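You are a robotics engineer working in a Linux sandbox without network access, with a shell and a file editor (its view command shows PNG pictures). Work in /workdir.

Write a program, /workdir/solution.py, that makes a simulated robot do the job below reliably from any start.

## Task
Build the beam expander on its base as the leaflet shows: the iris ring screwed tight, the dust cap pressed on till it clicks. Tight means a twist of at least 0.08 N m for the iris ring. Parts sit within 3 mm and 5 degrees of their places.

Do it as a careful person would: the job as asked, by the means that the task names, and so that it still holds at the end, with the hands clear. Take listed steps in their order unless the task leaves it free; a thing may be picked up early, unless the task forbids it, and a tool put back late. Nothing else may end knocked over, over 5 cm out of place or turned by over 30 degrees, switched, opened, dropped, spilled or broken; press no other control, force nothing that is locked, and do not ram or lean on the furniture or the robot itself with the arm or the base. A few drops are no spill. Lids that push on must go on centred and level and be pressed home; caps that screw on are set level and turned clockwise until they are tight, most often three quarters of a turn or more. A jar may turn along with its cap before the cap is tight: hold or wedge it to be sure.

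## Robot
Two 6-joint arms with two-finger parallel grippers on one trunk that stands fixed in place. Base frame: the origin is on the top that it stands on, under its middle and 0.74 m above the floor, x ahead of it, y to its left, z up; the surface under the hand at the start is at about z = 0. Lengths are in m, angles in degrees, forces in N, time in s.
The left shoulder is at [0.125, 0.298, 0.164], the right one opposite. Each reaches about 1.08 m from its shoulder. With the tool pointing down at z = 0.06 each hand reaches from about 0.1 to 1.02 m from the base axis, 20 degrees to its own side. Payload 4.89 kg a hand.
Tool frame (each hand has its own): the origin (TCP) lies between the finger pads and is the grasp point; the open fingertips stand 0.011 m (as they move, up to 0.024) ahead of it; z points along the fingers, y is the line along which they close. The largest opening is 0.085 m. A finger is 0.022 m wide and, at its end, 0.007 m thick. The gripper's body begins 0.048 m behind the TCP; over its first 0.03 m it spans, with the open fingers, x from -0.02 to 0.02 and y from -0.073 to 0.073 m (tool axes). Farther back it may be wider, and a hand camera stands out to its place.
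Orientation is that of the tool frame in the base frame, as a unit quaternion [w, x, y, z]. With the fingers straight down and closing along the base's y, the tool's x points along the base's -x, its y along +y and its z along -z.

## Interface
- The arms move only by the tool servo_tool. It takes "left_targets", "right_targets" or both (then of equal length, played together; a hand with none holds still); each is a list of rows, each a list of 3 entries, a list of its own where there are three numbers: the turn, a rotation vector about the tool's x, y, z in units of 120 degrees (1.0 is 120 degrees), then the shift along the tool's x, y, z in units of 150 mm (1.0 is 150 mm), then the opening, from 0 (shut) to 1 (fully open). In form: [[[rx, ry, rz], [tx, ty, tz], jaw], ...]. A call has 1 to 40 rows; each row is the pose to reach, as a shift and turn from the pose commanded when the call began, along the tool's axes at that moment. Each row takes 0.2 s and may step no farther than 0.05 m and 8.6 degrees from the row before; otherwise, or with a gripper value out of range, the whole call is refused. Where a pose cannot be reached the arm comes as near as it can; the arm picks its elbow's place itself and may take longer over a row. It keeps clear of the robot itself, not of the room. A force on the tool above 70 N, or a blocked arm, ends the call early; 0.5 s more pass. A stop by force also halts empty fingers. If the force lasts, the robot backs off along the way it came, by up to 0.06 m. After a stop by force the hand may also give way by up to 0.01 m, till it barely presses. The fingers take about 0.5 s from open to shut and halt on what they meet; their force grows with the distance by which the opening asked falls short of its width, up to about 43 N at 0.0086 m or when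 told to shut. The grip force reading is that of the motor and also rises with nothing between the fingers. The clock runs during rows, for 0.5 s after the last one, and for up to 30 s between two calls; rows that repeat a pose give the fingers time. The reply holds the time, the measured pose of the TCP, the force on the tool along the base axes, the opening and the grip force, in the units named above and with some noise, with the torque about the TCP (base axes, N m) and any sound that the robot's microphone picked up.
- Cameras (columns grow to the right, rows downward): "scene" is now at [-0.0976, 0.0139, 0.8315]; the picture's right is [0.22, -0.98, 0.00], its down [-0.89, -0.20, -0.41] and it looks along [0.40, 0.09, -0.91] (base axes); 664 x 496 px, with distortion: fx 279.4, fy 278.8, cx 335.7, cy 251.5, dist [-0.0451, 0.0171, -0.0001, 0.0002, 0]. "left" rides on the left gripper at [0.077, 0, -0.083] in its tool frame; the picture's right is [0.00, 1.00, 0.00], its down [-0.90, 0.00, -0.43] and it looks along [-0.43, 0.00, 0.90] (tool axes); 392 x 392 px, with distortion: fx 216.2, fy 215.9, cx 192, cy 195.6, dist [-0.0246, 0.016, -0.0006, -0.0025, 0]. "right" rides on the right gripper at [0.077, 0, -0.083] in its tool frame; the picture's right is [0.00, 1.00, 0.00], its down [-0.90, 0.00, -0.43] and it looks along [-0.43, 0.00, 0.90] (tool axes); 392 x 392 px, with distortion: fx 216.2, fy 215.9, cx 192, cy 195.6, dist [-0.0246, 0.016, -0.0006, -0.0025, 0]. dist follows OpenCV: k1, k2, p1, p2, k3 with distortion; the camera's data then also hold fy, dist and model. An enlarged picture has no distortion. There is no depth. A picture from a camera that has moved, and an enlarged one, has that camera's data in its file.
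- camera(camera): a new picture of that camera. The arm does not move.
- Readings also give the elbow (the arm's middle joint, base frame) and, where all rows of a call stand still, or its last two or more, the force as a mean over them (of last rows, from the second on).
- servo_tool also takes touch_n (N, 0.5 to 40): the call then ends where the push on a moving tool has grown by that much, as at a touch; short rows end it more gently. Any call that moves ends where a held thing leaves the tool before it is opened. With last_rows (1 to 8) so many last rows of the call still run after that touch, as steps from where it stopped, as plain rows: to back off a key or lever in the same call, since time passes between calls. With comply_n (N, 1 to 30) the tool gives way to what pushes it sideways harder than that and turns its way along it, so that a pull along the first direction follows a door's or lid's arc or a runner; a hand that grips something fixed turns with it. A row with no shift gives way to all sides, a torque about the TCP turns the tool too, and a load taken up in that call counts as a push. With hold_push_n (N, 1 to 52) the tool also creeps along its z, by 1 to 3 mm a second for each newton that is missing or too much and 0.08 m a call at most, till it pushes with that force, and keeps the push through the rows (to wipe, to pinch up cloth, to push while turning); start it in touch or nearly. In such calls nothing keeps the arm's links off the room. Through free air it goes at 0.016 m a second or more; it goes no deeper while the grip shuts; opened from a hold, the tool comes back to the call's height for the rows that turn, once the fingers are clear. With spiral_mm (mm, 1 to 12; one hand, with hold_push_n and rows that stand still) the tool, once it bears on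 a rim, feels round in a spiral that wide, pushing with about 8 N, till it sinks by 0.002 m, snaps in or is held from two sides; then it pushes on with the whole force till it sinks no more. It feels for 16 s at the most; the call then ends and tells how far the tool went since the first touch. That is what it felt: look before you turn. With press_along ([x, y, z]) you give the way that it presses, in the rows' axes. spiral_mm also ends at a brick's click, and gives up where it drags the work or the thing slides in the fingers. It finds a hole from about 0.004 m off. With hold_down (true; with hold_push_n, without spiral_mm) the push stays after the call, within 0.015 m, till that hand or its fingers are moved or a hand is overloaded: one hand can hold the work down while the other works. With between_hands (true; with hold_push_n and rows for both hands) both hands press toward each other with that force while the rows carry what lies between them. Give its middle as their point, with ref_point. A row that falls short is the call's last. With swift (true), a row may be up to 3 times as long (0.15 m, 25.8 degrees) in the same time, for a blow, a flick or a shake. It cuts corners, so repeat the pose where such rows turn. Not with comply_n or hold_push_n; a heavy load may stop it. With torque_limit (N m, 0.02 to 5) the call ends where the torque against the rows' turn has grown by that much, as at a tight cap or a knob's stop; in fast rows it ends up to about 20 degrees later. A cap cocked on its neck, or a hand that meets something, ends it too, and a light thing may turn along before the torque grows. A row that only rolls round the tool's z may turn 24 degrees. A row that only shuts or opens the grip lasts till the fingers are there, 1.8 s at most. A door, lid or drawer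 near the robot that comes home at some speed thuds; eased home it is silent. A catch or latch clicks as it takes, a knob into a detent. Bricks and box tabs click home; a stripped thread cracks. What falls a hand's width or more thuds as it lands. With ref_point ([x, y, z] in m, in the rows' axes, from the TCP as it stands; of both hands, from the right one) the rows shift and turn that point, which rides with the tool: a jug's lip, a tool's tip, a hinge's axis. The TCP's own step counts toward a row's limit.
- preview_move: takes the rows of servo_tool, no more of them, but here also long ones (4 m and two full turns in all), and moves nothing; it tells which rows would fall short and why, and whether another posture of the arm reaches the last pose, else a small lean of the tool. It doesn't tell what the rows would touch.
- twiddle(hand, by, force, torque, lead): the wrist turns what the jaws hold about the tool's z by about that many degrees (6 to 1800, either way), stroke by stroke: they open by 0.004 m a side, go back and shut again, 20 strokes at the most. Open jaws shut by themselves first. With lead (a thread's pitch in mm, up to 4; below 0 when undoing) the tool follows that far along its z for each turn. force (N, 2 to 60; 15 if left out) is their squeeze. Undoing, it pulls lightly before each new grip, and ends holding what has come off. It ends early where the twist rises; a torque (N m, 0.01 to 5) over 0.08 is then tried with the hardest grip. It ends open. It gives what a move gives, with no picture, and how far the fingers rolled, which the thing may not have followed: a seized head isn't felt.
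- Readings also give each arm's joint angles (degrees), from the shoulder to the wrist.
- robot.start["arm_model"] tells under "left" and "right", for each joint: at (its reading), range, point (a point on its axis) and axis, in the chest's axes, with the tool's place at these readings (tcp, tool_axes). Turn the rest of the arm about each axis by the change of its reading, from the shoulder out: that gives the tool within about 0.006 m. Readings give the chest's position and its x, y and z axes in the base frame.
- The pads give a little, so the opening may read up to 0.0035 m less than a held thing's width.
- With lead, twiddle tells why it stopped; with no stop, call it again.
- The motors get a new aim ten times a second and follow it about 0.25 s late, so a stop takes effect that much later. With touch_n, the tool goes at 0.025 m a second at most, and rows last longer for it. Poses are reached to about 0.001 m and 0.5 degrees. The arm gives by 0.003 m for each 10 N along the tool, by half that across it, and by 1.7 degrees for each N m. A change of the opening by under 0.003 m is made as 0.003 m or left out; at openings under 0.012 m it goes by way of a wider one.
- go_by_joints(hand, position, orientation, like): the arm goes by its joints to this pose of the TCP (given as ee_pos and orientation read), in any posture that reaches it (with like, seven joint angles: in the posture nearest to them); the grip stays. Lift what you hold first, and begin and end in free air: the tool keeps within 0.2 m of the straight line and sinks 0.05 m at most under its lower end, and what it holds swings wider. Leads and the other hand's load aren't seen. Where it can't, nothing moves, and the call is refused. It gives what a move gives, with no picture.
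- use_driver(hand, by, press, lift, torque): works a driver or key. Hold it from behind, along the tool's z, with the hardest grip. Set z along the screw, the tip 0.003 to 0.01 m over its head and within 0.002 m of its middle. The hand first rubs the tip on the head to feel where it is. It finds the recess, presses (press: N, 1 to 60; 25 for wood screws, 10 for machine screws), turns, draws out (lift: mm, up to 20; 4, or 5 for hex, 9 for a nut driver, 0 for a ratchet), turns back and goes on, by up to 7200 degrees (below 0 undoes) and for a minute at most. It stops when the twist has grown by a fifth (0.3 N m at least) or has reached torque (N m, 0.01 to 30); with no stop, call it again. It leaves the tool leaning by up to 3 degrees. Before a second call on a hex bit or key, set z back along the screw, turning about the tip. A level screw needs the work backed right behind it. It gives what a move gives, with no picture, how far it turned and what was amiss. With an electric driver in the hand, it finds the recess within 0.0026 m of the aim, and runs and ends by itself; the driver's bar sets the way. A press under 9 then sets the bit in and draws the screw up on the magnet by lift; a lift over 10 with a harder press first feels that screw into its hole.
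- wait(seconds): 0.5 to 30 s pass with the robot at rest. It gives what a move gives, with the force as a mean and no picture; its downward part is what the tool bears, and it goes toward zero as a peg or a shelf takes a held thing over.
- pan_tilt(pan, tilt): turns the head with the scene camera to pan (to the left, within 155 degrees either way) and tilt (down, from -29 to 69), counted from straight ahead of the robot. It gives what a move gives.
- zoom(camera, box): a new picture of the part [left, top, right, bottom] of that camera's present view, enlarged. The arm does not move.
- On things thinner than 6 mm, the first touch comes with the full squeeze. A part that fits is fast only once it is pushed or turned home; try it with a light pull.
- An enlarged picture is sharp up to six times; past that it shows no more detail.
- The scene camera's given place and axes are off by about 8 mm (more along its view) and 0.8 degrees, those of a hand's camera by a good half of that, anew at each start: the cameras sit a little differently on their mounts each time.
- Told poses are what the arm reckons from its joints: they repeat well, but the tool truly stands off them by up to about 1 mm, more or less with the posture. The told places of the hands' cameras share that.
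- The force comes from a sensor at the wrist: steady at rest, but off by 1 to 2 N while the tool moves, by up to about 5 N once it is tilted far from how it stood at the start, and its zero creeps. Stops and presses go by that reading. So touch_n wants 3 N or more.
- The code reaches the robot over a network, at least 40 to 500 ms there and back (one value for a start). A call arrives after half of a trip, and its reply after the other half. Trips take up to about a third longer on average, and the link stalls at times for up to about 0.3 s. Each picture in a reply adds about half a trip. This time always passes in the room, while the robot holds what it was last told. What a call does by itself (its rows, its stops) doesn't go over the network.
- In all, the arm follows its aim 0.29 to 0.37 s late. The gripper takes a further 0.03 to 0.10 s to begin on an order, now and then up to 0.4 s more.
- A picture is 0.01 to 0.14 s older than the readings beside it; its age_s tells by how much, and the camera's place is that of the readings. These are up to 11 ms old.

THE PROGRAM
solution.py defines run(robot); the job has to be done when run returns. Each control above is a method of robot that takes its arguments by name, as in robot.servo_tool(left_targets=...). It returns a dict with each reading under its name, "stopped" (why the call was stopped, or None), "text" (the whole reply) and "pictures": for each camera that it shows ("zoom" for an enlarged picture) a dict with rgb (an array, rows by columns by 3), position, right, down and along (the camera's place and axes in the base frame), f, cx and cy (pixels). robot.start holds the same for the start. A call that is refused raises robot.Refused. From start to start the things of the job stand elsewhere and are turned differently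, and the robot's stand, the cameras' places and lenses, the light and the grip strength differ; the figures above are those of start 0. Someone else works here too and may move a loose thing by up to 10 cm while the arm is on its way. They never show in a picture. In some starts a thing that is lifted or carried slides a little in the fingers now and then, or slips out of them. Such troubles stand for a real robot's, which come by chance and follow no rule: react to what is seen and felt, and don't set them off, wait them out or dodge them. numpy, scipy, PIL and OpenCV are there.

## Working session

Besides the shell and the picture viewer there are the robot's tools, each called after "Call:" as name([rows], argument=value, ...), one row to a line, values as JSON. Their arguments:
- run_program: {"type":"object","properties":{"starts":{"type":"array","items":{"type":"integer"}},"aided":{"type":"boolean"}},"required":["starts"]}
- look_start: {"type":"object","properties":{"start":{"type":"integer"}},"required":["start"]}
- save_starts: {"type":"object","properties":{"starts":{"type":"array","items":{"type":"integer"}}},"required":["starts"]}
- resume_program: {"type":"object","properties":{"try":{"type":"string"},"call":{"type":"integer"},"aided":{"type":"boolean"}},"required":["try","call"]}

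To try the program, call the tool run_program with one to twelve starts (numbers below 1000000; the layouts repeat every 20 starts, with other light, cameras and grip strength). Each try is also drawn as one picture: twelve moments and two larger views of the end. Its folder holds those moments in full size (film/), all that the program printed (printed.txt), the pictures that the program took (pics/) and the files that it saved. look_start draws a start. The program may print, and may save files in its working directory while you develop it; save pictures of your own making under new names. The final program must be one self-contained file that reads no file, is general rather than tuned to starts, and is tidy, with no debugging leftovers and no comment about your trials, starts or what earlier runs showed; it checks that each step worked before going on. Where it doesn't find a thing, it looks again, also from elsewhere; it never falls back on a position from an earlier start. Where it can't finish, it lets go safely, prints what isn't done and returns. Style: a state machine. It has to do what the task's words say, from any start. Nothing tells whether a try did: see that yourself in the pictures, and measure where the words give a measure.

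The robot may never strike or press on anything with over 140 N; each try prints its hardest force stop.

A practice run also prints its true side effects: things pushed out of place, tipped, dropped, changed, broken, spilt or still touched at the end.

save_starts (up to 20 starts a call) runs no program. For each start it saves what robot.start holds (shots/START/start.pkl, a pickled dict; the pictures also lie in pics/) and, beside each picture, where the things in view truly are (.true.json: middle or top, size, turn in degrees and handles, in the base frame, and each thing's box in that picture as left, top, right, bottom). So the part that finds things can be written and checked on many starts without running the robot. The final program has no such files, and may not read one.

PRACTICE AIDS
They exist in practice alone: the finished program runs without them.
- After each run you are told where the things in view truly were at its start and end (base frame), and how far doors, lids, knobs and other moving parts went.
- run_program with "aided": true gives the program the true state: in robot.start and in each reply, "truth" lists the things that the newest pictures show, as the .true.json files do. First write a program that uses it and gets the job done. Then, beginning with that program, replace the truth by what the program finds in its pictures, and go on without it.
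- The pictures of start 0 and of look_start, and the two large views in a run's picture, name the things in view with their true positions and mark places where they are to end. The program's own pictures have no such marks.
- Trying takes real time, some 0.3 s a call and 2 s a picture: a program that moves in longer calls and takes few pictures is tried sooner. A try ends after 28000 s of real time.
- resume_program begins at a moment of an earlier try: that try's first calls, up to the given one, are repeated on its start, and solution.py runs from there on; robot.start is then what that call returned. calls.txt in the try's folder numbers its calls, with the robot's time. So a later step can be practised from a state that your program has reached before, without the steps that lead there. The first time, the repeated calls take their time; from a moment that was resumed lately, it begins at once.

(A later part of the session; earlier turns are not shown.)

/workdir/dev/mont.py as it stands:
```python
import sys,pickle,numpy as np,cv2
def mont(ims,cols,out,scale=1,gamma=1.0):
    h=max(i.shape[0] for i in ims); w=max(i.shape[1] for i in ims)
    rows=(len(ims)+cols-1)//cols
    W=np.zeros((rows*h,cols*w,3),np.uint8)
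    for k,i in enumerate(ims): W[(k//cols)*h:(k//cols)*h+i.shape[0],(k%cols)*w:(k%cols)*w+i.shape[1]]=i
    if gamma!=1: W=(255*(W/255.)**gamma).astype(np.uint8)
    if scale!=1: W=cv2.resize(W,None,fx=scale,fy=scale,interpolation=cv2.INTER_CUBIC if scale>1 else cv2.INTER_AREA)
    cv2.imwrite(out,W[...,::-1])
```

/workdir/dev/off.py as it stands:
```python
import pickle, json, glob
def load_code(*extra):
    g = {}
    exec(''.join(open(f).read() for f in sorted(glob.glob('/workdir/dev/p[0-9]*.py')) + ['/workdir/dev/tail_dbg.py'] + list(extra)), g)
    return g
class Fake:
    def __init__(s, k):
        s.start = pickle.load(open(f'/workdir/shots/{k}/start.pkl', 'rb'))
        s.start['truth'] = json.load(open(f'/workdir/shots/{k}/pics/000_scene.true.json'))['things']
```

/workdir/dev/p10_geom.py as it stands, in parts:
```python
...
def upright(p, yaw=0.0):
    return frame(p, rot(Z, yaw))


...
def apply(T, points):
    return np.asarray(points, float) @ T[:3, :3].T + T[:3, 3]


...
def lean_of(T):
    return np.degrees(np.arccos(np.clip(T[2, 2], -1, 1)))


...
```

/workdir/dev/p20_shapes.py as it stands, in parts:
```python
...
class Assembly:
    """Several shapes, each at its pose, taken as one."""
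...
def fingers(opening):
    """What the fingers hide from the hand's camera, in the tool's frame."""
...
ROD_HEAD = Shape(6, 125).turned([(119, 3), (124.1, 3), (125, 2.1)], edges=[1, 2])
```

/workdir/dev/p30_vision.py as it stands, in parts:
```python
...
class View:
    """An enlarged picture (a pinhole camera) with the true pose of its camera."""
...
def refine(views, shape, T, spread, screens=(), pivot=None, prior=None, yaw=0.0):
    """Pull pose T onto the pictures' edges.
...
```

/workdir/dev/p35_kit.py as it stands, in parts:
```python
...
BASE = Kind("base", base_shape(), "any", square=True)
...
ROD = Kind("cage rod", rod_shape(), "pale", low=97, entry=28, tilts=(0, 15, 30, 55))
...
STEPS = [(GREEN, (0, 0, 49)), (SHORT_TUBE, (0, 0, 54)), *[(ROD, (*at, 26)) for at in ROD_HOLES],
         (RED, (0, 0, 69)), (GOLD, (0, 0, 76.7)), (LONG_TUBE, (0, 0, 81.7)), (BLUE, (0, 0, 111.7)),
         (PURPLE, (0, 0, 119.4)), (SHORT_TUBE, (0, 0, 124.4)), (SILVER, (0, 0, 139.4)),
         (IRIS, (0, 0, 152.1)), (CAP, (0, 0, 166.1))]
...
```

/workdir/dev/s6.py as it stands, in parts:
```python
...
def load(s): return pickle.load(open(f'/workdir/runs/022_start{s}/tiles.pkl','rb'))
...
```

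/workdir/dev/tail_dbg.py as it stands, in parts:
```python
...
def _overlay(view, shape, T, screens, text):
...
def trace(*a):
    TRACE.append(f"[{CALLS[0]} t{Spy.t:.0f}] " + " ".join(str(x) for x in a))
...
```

```bash
cd /workdir/dev; cat > c1.py <<'E'
from off import *
import sys,re
globals().update(load_code())
def views(run):
    L=pickle.load(open(f'/workdir/runs/{run}/log.pkl','rb'))
    tr=open(f'/workdir/runs/{run}/trace.txt').read()
    st=[(int(m[1]),m[2],int(m[3])) for m in re.finditer(r'\[(\d+) t\d+\] ([A-Z_]+) (\d+) ',tr)]
    for l in L:
        k=[s[2] for s in st if s[0]<l['call']][-1]
        v=View(dict(rgb=l['rgb'],f=l['f'],cx=l['centre'][0],cy=l['centre'][1]),l['camera'],l['tool'])
        yield l,k,v
def tower(k): return Assembly([(BASE.shape,np.eye(4))]+[(kind.shape,upright(seat)) for kind,seat in STEPS[:k]])
if __name__=='__main__':
  for run in sys.argv[1:]:
    base=None; neg={}
    for l,k,v in views(run):
        if 'tower' in l['fits']: base=l['fits']['tower'][1]
        if l['state'] not in('check','inspect') and not (l['state']=='carry' and 'tower' in l['fits']): continue
        kind,seat=STEPS[k]; S=base@upright(seat); shape=ROD_HEAD if kind is ROD else kind.shape
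        scr=[(fingers(l['opening']),v.tool),(tower(k),base)]
        f0=refine([v],shape,S,(.4,.4,.5,0,0,1),scr); f1=refine([v],shape,S,(1,1,3,0,0,0) if kind is ROD else (1,1,3,4,4,2),scr)
        top=kind.shape.height*Z
        if l['state']=='carry': neg[k]=(f0.score,f1.score); continue
        print(run[-7:],k,kind.name[:10].ljust(10),f's0 {f0.score:.2f} s1 {f1.score:.2f}', apply(f0.pose,top)-apply(S,top), apply(f1.pose,top)-apply(S,top), f'lean {lean_of(f1.pose):.1f}','| absent %.2f %.2f'%neg.get(k,(0,0)))
E
python3 c1.py 032_start18 032_start20 032_start21 032_start22 | sort -k2,2n -s
```

```text
start18 0 green lens s0 0.83 s1 0.82 [0.2  0.07 0.23] [0.17 0.03 0.38] lean 0.1 | absent 0.24 0.37
start20 0 green lens s0 0.81 s1 0.81 [-0.08 -0.25  0.19] [-0.09 -0.24  0.24] lean 0.3 | absent 0.38 0.53
start21 0 green lens s0 0.82 s1 0.82 [ 0.15 -0.18  0.39] [ 0.09 -0.28  0.76] lean 0.1 | absent 0.24 0.37
start22 0 green lens s0 0.79 s1 0.79 [-0.2   0.04  0.41] [-0.38 -0.02  0.91] lean 0.2 | absent 0.24 0.36
start18 1 short lens s0 0.75 s1 0.79 [0.17 0.15 0.02] [0.17 0.24 0.3 ] lean 2.2 | absent 0.23 0.32
start20 1 short lens s0 0.86 s1 0.86 [-0.01 -0.04  0.06] [-0.02 -0.03  0.07] lean 0.2 | absent 0.18 0.30
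start21 1 short lens s0 0.78 s1 0.79 [-0.01  0.06  0.21] [0.04 0.11 0.32] lean 0.9 | absent 0.22 0.34
start22 1 short lens s0 0.67 s1 0.67 [ 0.09 -0.31  0.18] [ 0.05 -0.27  0.31] lean 0.8 | absent 0.17 0.25
start18 2 cage rod   s0 0.77 s1 0.76 [-0.07  0.12  0.05] [-0.11  0.05  0.31] lean 0.0 | absent 0.00 0.00
start20 2 cage rod   s0 0.93 s1 0.93 [-0.32  0.14 -0.16] [-0.31  0.12 -0.23] lean 0.0 | absent 0.00 0.00
start21 2 cage rod   s0 0.79 s1 0.79 [0.26 0.03 0.11] [ 0.21 -0.06  0.42] lean 0.0 | absent 0.00 0.00
start22 2 cage rod   s0 0.69 s1 0.69 [-0.37  0.34 -0.11] [-0.44  0.35  0.03] lean 0.0 | absent 0.07 0.10
start18 3 cage rod   s0 0.78 s1 0.78 [-0.24  0.02 -0.06] [-0.29  0.03  0.06] lean 0.0 | absent 0.23 0.28
start20 3 cage rod   s0 0.71 s1 0.71 [-0.26 -0.27 -0.11] [-0.19 -0.28 -0.49] lean 0.0 | absent 0.14 0.09
start21 3 cage rod   s0 0.67 s1 0.67 [0.22 0.01 0.08] [ 0.14 -0.04  0.54] lean 0.0 | absent 0.28 0.25
start22 3 cage rod   s0 0.82 s1 0.83 [-0.3   0.32  0.13] [-0.37  0.1   1.12] lean 0.0 | absent 0.18 0.31
start18 4 cage rod   s0 0.98 s1 0.96 [-0.34 -0.03 -0.02] [-0.36 -0.08  0.22] lean 0.0 | absent 0.28 0.34
start20 4 cage rod   s0 0.96 s1 0.96 [-0.21  0.14 -0.05] [-0.22  0.18  0.08] lean 0.0 | absent 0.19 0.36
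start21 4 cage rod   s0 0.96 s1 0.96 [-0.36  0.03  0.11] [-0.27 -0.17  1.08] lean 0.0 | absent 0.30 0.39
start22 4 cage rod   s0 0.62 s1 0.61 [0.17 0.   0.07] [0.1  0.03 0.48] lean 0.0 | absent 0.12 0.09
start18 5 cage rod   s0 0.99 s1 0.99 [-0.26 -0.25 -0.03] [-0.27 -0.25 -0.05] lean 0.0 | absent 0.10 0.29
start20 5 cage rod   s0 0.85 s1 0.84 [-0.09  0.07 -0.04] [-0.08  0.07 -0.13] lean 0.0 | absent 0.05 0.33
start21 5 cage rod   s0 0.72 s1 0.72 [0.17 0.34 0.03] [0.12 0.38 0.33] lean 0.0 | absent 0.01 0.01
start22 5 cage rod   s0 0.46 s1 0.46 [ 0.27 -0.03  0.03] [ 0.31 -0.06  0.2 ] lean 0.0 | absent 0.06 0.07
start18 6 red cage p s0 0.89 s1 0.89 [ 0.07 -0.01 -0.06] [ 0.06  0.01 -0.11] lean 0.3 | absent 0.31 0.32
start20 6 red cage p s0 0.76 s1 0.75 [-0.01 -0.01  0.3 ] [-0.08 -0.02  0.49] lean 0.4 | absent 0.36 0.36
start21 6 red cage p s0 0.86 s1 0.85 [-0.1  -0.05  0.17] [-0.15 -0.08  0.46] lean 0.3 | absent 0.33 0.36
start22 6 red cage p s0 0.94 s1 0.93 [-0.01 -0.04  0.11] [ 0.   -0.07  0.21] lean 0.3 | absent 0.30 0.42
start18 7 gold wavep s0 0.91 s1 0.91 [-0.13 -0.13  0.08] [-0.12 -0.16  0.23] lean 0.5 | absent 0.37 0.39
start20 7 gold wavep s0 0.92 s1 0.92 [ 0.15  0.01 -0.01] [ 0.15 -0.01 -0.09] lean 0.2 | absent 0.37 0.46
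start21 7 gold wavep s0 0.90 s1 0.90 [ 0.2  -0.09  0.04] [ 0.21 -0.1   0.02] lean 0.2 | absent 0.40 0.55
start22 7 gold wavep s0 0.87 s1 0.87 [-0.01  0.    0.01] [-0.01 -0.01  0.01] lean 0.2 | absent 0.37 0.48
start18 8 long lens  s0 0.83 s1 0.79 [ 0.64 -0.14 -0.02] [ 0.6  -0.13  0.01] lean 2.0 | absent 0.25 0.29
start20 8 long lens  s0 0.82 s1 0.83 [0.24 0.09 0.07] [0.21 0.05 0.2 ] lean 0.5 | absent 0.23 0.27
start21 8 long lens  s0 0.90 s1 0.90 [ 0.01  0.07 -0.13] [-0.    0.05 -0.15] lean 0.6 | absent 0.32 0.26
start22 8 long lens  s0 0.89 s1 0.91 [ 0.45  0.3  -0.19] [ 0.53  0.26 -0.46] lean 0.5 | absent 0.21 0.21
start18 9 blue cage  s0 0.90 s1 0.91 [ 0.06 -0.12 -0.14] [ 0.08 -0.11 -0.17] lean 0.3 | absent 0.24 0.27
start20 9 blue cage  s0 0.27 s1 0.30 [-0.61 -0.32 -0.11] [-0.56 -0.07 -5.11] lean 2.4 | absent 0.00 0.00
start20 9 blue cage  s0 0.88 s1 0.88 [ 0.01  0.07 -0.2 ] [ 0.04  0.06 -0.24] lean 0.5 | absent 0.26 0.29
start21 9 blue cage  s0 0.86 s1 0.87 [-0.14 -0.01 -0.09] [-0.11 -0.02 -0.12] lean 0.5 | absent 0.30 0.36
start22 9 blue cage  s0 0.94 s1 0.93 [-0.04 -0.05 -0.37] [-0.01 -0.05 -0.45] lean 0.2 | absent 0.23 0.31
start18 10 purple len s0 0.82 s1 0.82 [-0.12  0.1   0.03] [-0.16  0.14  0.24] lean 0.5 | absent 0.36 0.49
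start20 10 purple len s0 0.91 s1 0.90 [ 0.32 -0.05 -0.04] [ 0.34 -0.1   0.17] lean 0.8 | absent 0.27 0.39
start21 10 purple len s0 0.86 s1 0.87 [-0.21  0.04 -0.08] [-0.21  0.04 -0.05] lean 0.7 | absent 0.28 0.45
start22 10 purple len s0 0.83 s1 0.83 [ 0.13  0.18 -0.08] [ 0.17  0.16 -0.23] lean 0.2 | absent 0.31 0.45
start18 11 short lens s0 0.87 s1 0.86 [ 0.32 -0.03 -0.06] [ 0.3   0.02 -0.14] lean 1.1 | absent 0.25 0.28
start20 11 short lens s0 0.83 s1 0.87 [ 0.01 -0.18 -0.25] [-0.05 -0.01 -0.44] lean 1.5 | absent 0.27 0.34
start21 11 short lens s0 0.86 s1 0.86 [-0.26  0.43 -0.14] [-0.27  0.44 -0.07] lean 0.5 | absent 0.23 0.33
start22 11 short lens s0 0.83 s1 0.86 [ 0.27 -0.72 -0.3 ] [ 0.51 -0.82 -1.2 ] lean 1.2 | absent 0.22 0.26
start18 12 silver end s0 0.80 s1 0.80 [0.01 0.02 0.03] [0.02 0.03 0.03] lean 0.2 | absent 0.22 0.22
start20 12 silver end s0 0.86 s1 0.86 [-0.03 -0.02 -0.02] [-0.03  0.01 -0.04] lean 0.2 | absent 0.26 0.26
start21 12 silver end s0 0.79 s1 0.78 [-0.13 -0.04  0.08] [-0.1  -0.06  0.1 ] lean 0.3 | absent 0.26 0.27
start22 12 silver end s0 0.81 s1 0.81 [ 0.24 -0.04 -0.4 ] [ 0.3  -0.06 -0.45] lean 0.3 | absent 0.25 0.24
start18 13 iris ring  s0 0.82 s1 0.84 [-0.08 -0.05  0.17] [-0.1  -0.07  0.33] lean 0.4 | absent 0.14 0.18
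start20 13 iris ring  s0 0.82 s1 0.83 [-0.05  0.12  0.23] [-0.09  0.17  0.44] lean 0.2 | absent 0.13 0.17
start21 13 iris ring  s0 0.84 s1 0.85 [ 0.05 -0.02  0.12] [ 0.04 -0.01  0.17] lean 0.5 | absent 0.18 0.20
start22 13 iris ring  s0 0.77 s1 0.79 [-0.   -0.11 -0.11] [ 0.01 -0.15 -0.14] lean 0.6 | absent 0.18 0.19
start18 14 dust cap   s0 0.82 s1 0.82 [-0.01  0.15  0.09] [-0.01  0.16  0.23] lean 0.5 | absent 0.24 0.31
start20 14 dust cap   s0 0.78 s1 0.78 [0.01 0.05 0.1 ] [-0.02  0.1   0.34] lean 0.2 | absent 0.22 0.47
start21 14 dust cap   s0 0.77 s1 0.78 [ 0.17 -0.03 -0.03] [ 0.2  -0.01  0.03] lean 0.6 | absent 0.22 0.49
start22 14 dust cap   s0 0.76 s1 0.62 [ 0.18 -0.07 -0.  ] [-0.62  0.51  0.4 ] lean 4.8 | absent 0.24 0.47
start22 14 dust cap   s0 0.84 s1 0.64 [-0.02 -0.03  0.05] [-0.91  0.96  1.76] lean 5.6 | absent 0.24 0.47
```

```bash
cd /workdir/runs; for s in 18 20 21; do echo == $s; grep -vE "servo_tool \| stopped in row|PLAN|tower moved|  feel|load moved" 032_start$s/trace.txt | cut -c1-200 | grep -vE "CARRY|INSERT|CHECK|PICK"; done
```

```text
== 18
[0 t0] SURVEY 0 green lens cell right
[17 t20]     loose [('cage', 402, 156, 66, 0), ('cage', 399, 190, 66, 0), ('cage', 397, 224, 66, 0), ('cage', 394, 258, 66, 0), ('blue', 232, -276, 6, 0), ('red', 423, -79, 6, 0), ('long', 561, -218, 
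[17 t20] CALIBRATE 0 green lens cell right
[63 t149]     move right [ 299.68 -246.61    7.  ] pitch 0 yaw 15 tilt 0 0 seat cpu 0.8
[81 t182]     move right [301.96 177.04   7.5 ] pitch 0 yaw -225 tilt 0 0 seat cpu 1.3
[99 t215]     move right [379.32 192.02  66.5 ] pitch 0 yaw 79 tilt 0 0 seat cpu 3.4
[118 t252]     move right [381.94 158.12  66.5 ] pitch 0 yaw 49 tilt 0 0 seat cpu 2.6
[138 t296]     move right [376.7  225.92  66.5 ] pitch 0 yaw -251 tilt 0 0 seat cpu 1.5
[158 t340]     move right [374.08 259.82  66.5 ] pitch 0 yaw -11 tilt 0 0 seat cpu 0.7
[184 t390]     move right [403.21 -77.22   6.35] pitch 0 yaw -255 tilt 43 43 seat cpu 0.2
[203 t431]     move right [ 224.66 -160.45    7.  ] pitch 0 yaw 30 tilt 0 0 seat cpu 0.7
[216 t455] LET_IN 7 gold waveplate cell right
[221 t465]     move right [ 540.94 -216.39   15.  ] pitch 0 yaw -60 tilt 0 0 seat cpu 0.7
[239 t505]     move left [ 212.18 -274.08    6.35] pitch 0 yaw -77 tilt 0 0 seat cpu 0.1
[261 t565]     move left [ 327.01 -163.98    7.  ] pitch 0 yaw -60 tilt 0 0 seat cpu 0.8
[279 t598]     move right [283.46 424.45   7.5 ] pitch 0 yaw -30 tilt 0 0 seat cpu 0.4
[301 t655]     move right [171.44 207.67   9.85] pitch 0 yaw 56 tilt 0 0 seat cpu 0.1
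[319 t687]     move right [ 388.56 -275.38   10.5 ] pitch 0 yaw 0 tilt 0 0 seat cpu 0.8
[334 t718] SCREW 13 iris ring right
[335 t784]     twiddle | fingers rolled: 1060.0 / strokes: 7
[336 t808]     twiddle | fingers rolled: 41.0 / strokes: 2 / stopped: the twist at the wrist rose to the torque asked for
[337 t810] SQUARE 13 iris ring right
[344 t826]     move right [108.39   7.96   6.5 ] pitch 0 yaw 15 tilt 20 20 RELAY cpu 0.6
[352 t841] PUT_DOWN 14 dust cap right
[358 t854]     move right [ 360.  -135.     6.5] pitch 0 yaw 20 tilt 0 0 seat cpu 0.7
[375 t884] PRESS 14 dust cap right
[380 t897]     servo_tool | heard: snap
[383 t901] FINISH 15  right
== 20
[0 t0] SURVEY 0 green lens cell right
[17 t22]     loose [('cage', 329, 231, 66, 0), ('cage', 347, 260, 66, 0), ('cage', 366, 289, 66, 0), ('cage', 384, 317, 66, 0), ('blue', 419, -228, 6, 0), ('iris', 129, -159, 11, 0), ('red', 334, 110,
[17 t22] CALIBRATE 0 green lens cell right
[63 t156]     move left [ 247.86 -228.15    7.  ] pitch 0 yaw -60 tilt 0 0 seat cpu 0.7
[85 t213]     move left [163.63 -66.75   7.5 ] pitch 0 yaw -60 tilt 0 0 seat cpu 1.7
[103 t246]     move left [381.5  316.95  66.5 ] pitch 0 yaw 42 tilt 0 0 seat cpu 3.2
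[129 t295]     move left [363.21 288.29  66.5 ] pitch 0 yaw 42 tilt 0 0 seat cpu 2.4
[149 t342]     move left [344.92 259.63  66.5 ] pitch 0 yaw 42 tilt 0 0 seat cpu 1.5
[169 t389]     move left [326.63 230.97  66.5 ] pitch 0 yaw -18 tilt 0 0 seat cpu 0.7
[195 t438]     move left [331.71 109.37   6.35] pitch 0 yaw -84 tilt 43 43 seat cpu 0.2
[214 t485]     move left [ 239.68 -124.12    7.  ] pitch 0 yaw -60 tilt 0 0 seat cpu 0.7
[227 t510] LET_IN 7 gold waveplate cell left
[232 t522]     move right [262.98 272.8   15.  ] pitch 0 yaw 60 tilt 0 0 seat cpu 0.5
[254 t582]     move right [ 416.89 -227.95    6.35] pitch 0 yaw 46 tilt 0 0 seat cpu 0.1
[263 t602]     servo_tool | heard: thud / stopped in row 20 (right hand): the held thing left the tool; the commanded pose is now the measured one
[263 t602]   TROUBLE Dropped('the blue cage plate slipped out of the fingers') at [220.4  22.7 206.9]
[263 t602] RECOVER 9 blue cage plate right
[265 t606] INSPECT 9 blue cage plate right
[267 t610] SURVEY 9 blue cage plate right
[283 t624]     loose [('blue', 245, -27, 6, 0), ('iris', 127, -159, 11, 0), ('dust', 341, 15, 7, 0), ('short', 246, 201, 8, 0), ('purple', 340, -121, 7, 0), ('silver', 375, 451, 10, 0)] base [155.36  
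[283 t624]     move right [244.96 -27.     6.35] pitch 0 yaw 82 tilt 0 0 seat cpu 0.2
[303 t688]     move right [ 340.39 -120.63    7.  ] pitch 0 yaw 30 tilt 0 0 seat cpu 0.8
[321 t724]     move right [245.72 200.89   7.5 ] pitch 0 yaw 60 tilt 0 0 seat cpu 0.7
[339 t759]     move left [374.81 451.12   9.85] pitch 0 yaw 73 tilt 0 0 seat cpu 0.1
[361 t821]     move left [ 126.78 -158.95   10.5 ] pitch 0 yaw -75 tilt 0 0 seat cpu 0.8
[376 t849] SCREW 13 iris ring left
[377 t915]     twiddle | fingers rolled: 1050.0 / strokes: 7
[378 t939]     twiddle | fingers rolled: 33.0 / strokes: 2 / stopped: the twist at the wrist rose to the torque asked for
[379 t941] SQUARE 13 iris ring left
[386 t956]     move left [341.09  15.25   6.5 ] pitch 0 yaw -45 tilt 0 0 seat cpu 0.7
[403 t988] PRESS 14 dust cap left
[408 t1001]     servo_tool | heard: snap
[411 t1005] FINISH 15  left
== 21
[0 t0] SURVEY 0 green lens cell right
[21 t22]     loose [('cage', 328, 173, 66, 0), ('cage', 334, 207, 66, 0), ('cage', 339, 240, 66, 0), ('cage', 345, 274, 66, 0), ('iris', 428, -141, 11, 0), ('blue', 320, -19, 6, 0), ('red', 233, 202, 
[21 t22] CALIBRATE 0 green lens cell right
[67 t163]     move right [ 119.78 -107.8     7.  ] pitch 0 yaw 60 tilt 0 0 seat cpu 0.8
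[85 t197]     move right [384.51 100.36   7.5 ] pitch 0 yaw 45 tilt 0 0 seat cpu 1.8
[91 t211] SEARCH 1 short lens tube right
[93 t216]     loose [('cage', 340, 189, 66, 0), ('cage', 346, 222, 66, 0), ('cage', 351, 256, 66, 0), ('cage', 357, 289, 66, 0), ('iris', 440, -125, 11, 0), ('blue', 332, -4, 6, 0), ('red', 245, 217, 
[93 t216]     move right [338.62 -82.75   7.5 ] pitch 0 yaw 30 tilt 0 0 seat cpu 1.9
[111 t252]     move right [340.2  188.69  66.5 ] pitch 0 yaw 66 tilt 0 0 seat cpu 3.3
[130 t292]     move right [345.68 222.25  66.5 ] pitch 0 yaw 66 tilt 0 0 seat cpu 2.4
[150 t339]     move right [351.16 255.8   66.5 ] pitch 0 yaw 66 tilt 0 0 seat cpu 1.5
[170 t384]     move right [356.64 289.36  66.5 ] pitch 0 yaw -9 tilt 0 0 seat cpu 0.7
[190 t432]     move right [244.65 217.4    6.35] pitch 0 yaw -25 tilt 43 43 seat cpu 0.1
[209 t476]     move left [ 143.88 -247.37    7.  ] pitch 0 yaw -75 tilt 0 0 seat cpu 0.5
[226 t526] LET_IN 7 gold waveplate cell left
[231 t538]     move left [ 240.35 -400.47   15.  ] pitch 0 yaw 45 tilt 0 0 seat cpu 0.3
[249 t579]     move left [331.82  -3.62   6.35] pitch 0 yaw -19 tilt 0 0 seat cpu 0.2
[267 t618]     move left [ 313.43 -169.77    7.  ] pitch 0 yaw -60 tilt 0 0 seat cpu 0.7
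[285 t653]     move left [394.84 177.97   7.5 ] pitch 0 yaw -15 tilt 0 0 seat cpu 0.7
[303 t689]     move right [170.95 235.94   9.85] pitch 0 yaw 78 tilt 0 0 seat cpu 0.1
[325 t750]     move right [ 440.08 -125.2    10.5 ] pitch 0 yaw 0 tilt 0 0 seat cpu 0.9
[340 t780] SCREW 13 iris ring right
[341 t844]     twiddle | fingers rolled: 1050.0 / strokes: 7
[342 t867]     twiddle | fingers rolled: 35.0 / strokes: 2 / stopped: the twist at the wrist rose to the torque asked for
[343 t869] SQUARE 13 iris ring right
[350 t883]     move right [ 190.19 -134.65    6.5 ] pitch 0 yaw 45 tilt 0 0 seat cpu 0.7
[366 t916] PRESS 14 dust cap right
[371 t929]     servo_tool | heard: snap
[374 t933] FINISH 15  right
```

```bash
cd /workdir/dev; cat > c2.py <<'E'
from c1 import *
from mont import mont
ims=[]
for run in ['032_start22','032_start21']:
    for l,k,v in views(run):
        if l['state'] in('check',) and STEPS[k][0] is ROD:
            s,T=l['fits']['ROD_HEAD']; ims.append(_overlay(v,ROD_HEAD,T,[],f'{k} {s:.2f}')); 
mont(ims,4,'/workdir/pics/a.png')
E
sed -i 's/^from c1 import \*/from c1 import *\nimport c1; _overlay=c1._overlay/' c2.py; python3 c2.py
```

```text
(no output)
```

View /workdir/pics/a.png

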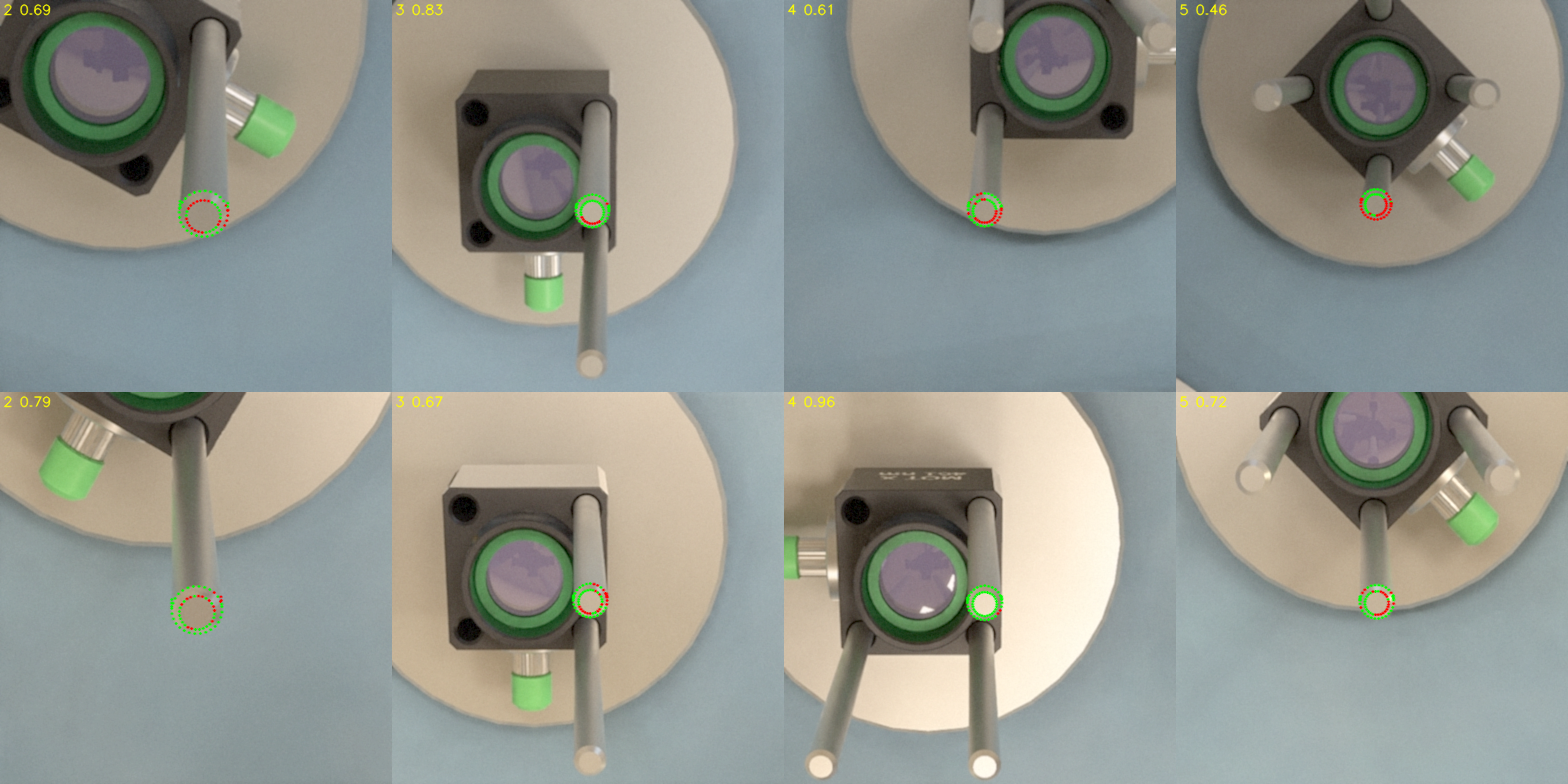

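```bash
cd /workdir/dev; sed -e 's/shape=ROD_HEAD if kind is ROD else kind.shape/shape=kind.shape\n        if kind is not ROD: continue/' -e 's/(.4,.4,.5,0,0,1)/(.4,.4,.5,.3,.3,0)/' c1.py > c3.py; python3 c3.py 032_start18 032_start20 032_start21 032_start22 | sort -k2,2n -s
```

```text
start18 2 cage rod   s0 0.85 s1 0.84 [-0.05  0.12  0.03] [ 0.03  0.14 -0.12] lean 0.0 | absent 0.16 0.17
start20 2 cage rod   s0 0.95 s1 0.94 [-0.33  0.13 -0.16] [-0.31  0.14 -0.19] lean 0.0 | absent 0.11 0.11
start21 2 cage rod   s0 0.82 s1 0.82 [0.26 0.04 0.09] [0.23 0.02 0.21] lean 0.0 | absent 0.22 0.25
start22 2 cage rod   s0 0.78 s1 0.75 [-0.37  0.34 -0.1 ] [-0.45  0.27  0.12] lean 0.0 | absent 0.10 0.10
start18 3 cage rod   s0 0.89 s1 0.89 [-0.24  0.02 -0.05] [-0.36  0.04  0.39] lean 0.0 | absent 0.29 0.35
start20 3 cage rod   s0 0.79 s1 0.80 [-0.25 -0.32 -0.14] [-0.07 -0.26 -0.96] lean 0.0 | absent 0.15 0.16
start21 3 cage rod   s0 0.86 s1 0.85 [0.19 0.02 0.12] [-0.05 -0.08  1.3 ] lean 0.0 | absent 0.37 0.32
start22 3 cage rod   s0 0.92 s1 0.92 [-0.35  0.31  0.17] [-0.44 -0.06  1.79] lean 0.0 | absent 0.40 0.37
start18 4 cage rod   s0 0.98 s1 0.98 [-0.32 -0.04 -0.  ] [-0.37 -0.19  0.67] lean 0.0 | absent 0.24 0.30
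start20 4 cage rod   s0 0.98 s1 0.98 [-0.2   0.15 -0.04] [-0.23  0.22  0.24] lean 0.0 | absent 0.40 0.28
start21 4 cage rod   s0 0.88 s1 0.88 [-0.4   0.01  0.12] [-0.31 -0.24  1.25] lean 0.0 | absent 0.33 0.32
start22 4 cage rod   s0 0.75 s1 0.76 [ 0.15 -0.04  0.07] [ 0.05 -0.1   0.4 ] lean 0.0 | absent 0.12 0.15
start18 5 cage rod   s0 0.95 s1 0.95 [-0.27 -0.26  0.  ] [-0.22 -0.38  0.55] lean 0.0 | absent 0.13 0.10
start20 5 cage rod   s0 0.92 s1 0.92 [-0.09  0.07 -0.04] [-0.07  0.11 -0.04] lean 0.0 | absent 0.11 0.15
start21 5 cage rod   s0 0.60 s1 0.60 [0.17 0.34 0.03] [0.11 0.37 0.36] lean 0.0 | absent 0.14 0.14
start22 5 cage rod   s0 0.63 s1 0.62 [ 0.28 -0.07  0.05] [ 0.35 -0.2   0.48] lean 0.0 | absent 0.13 0.25
```

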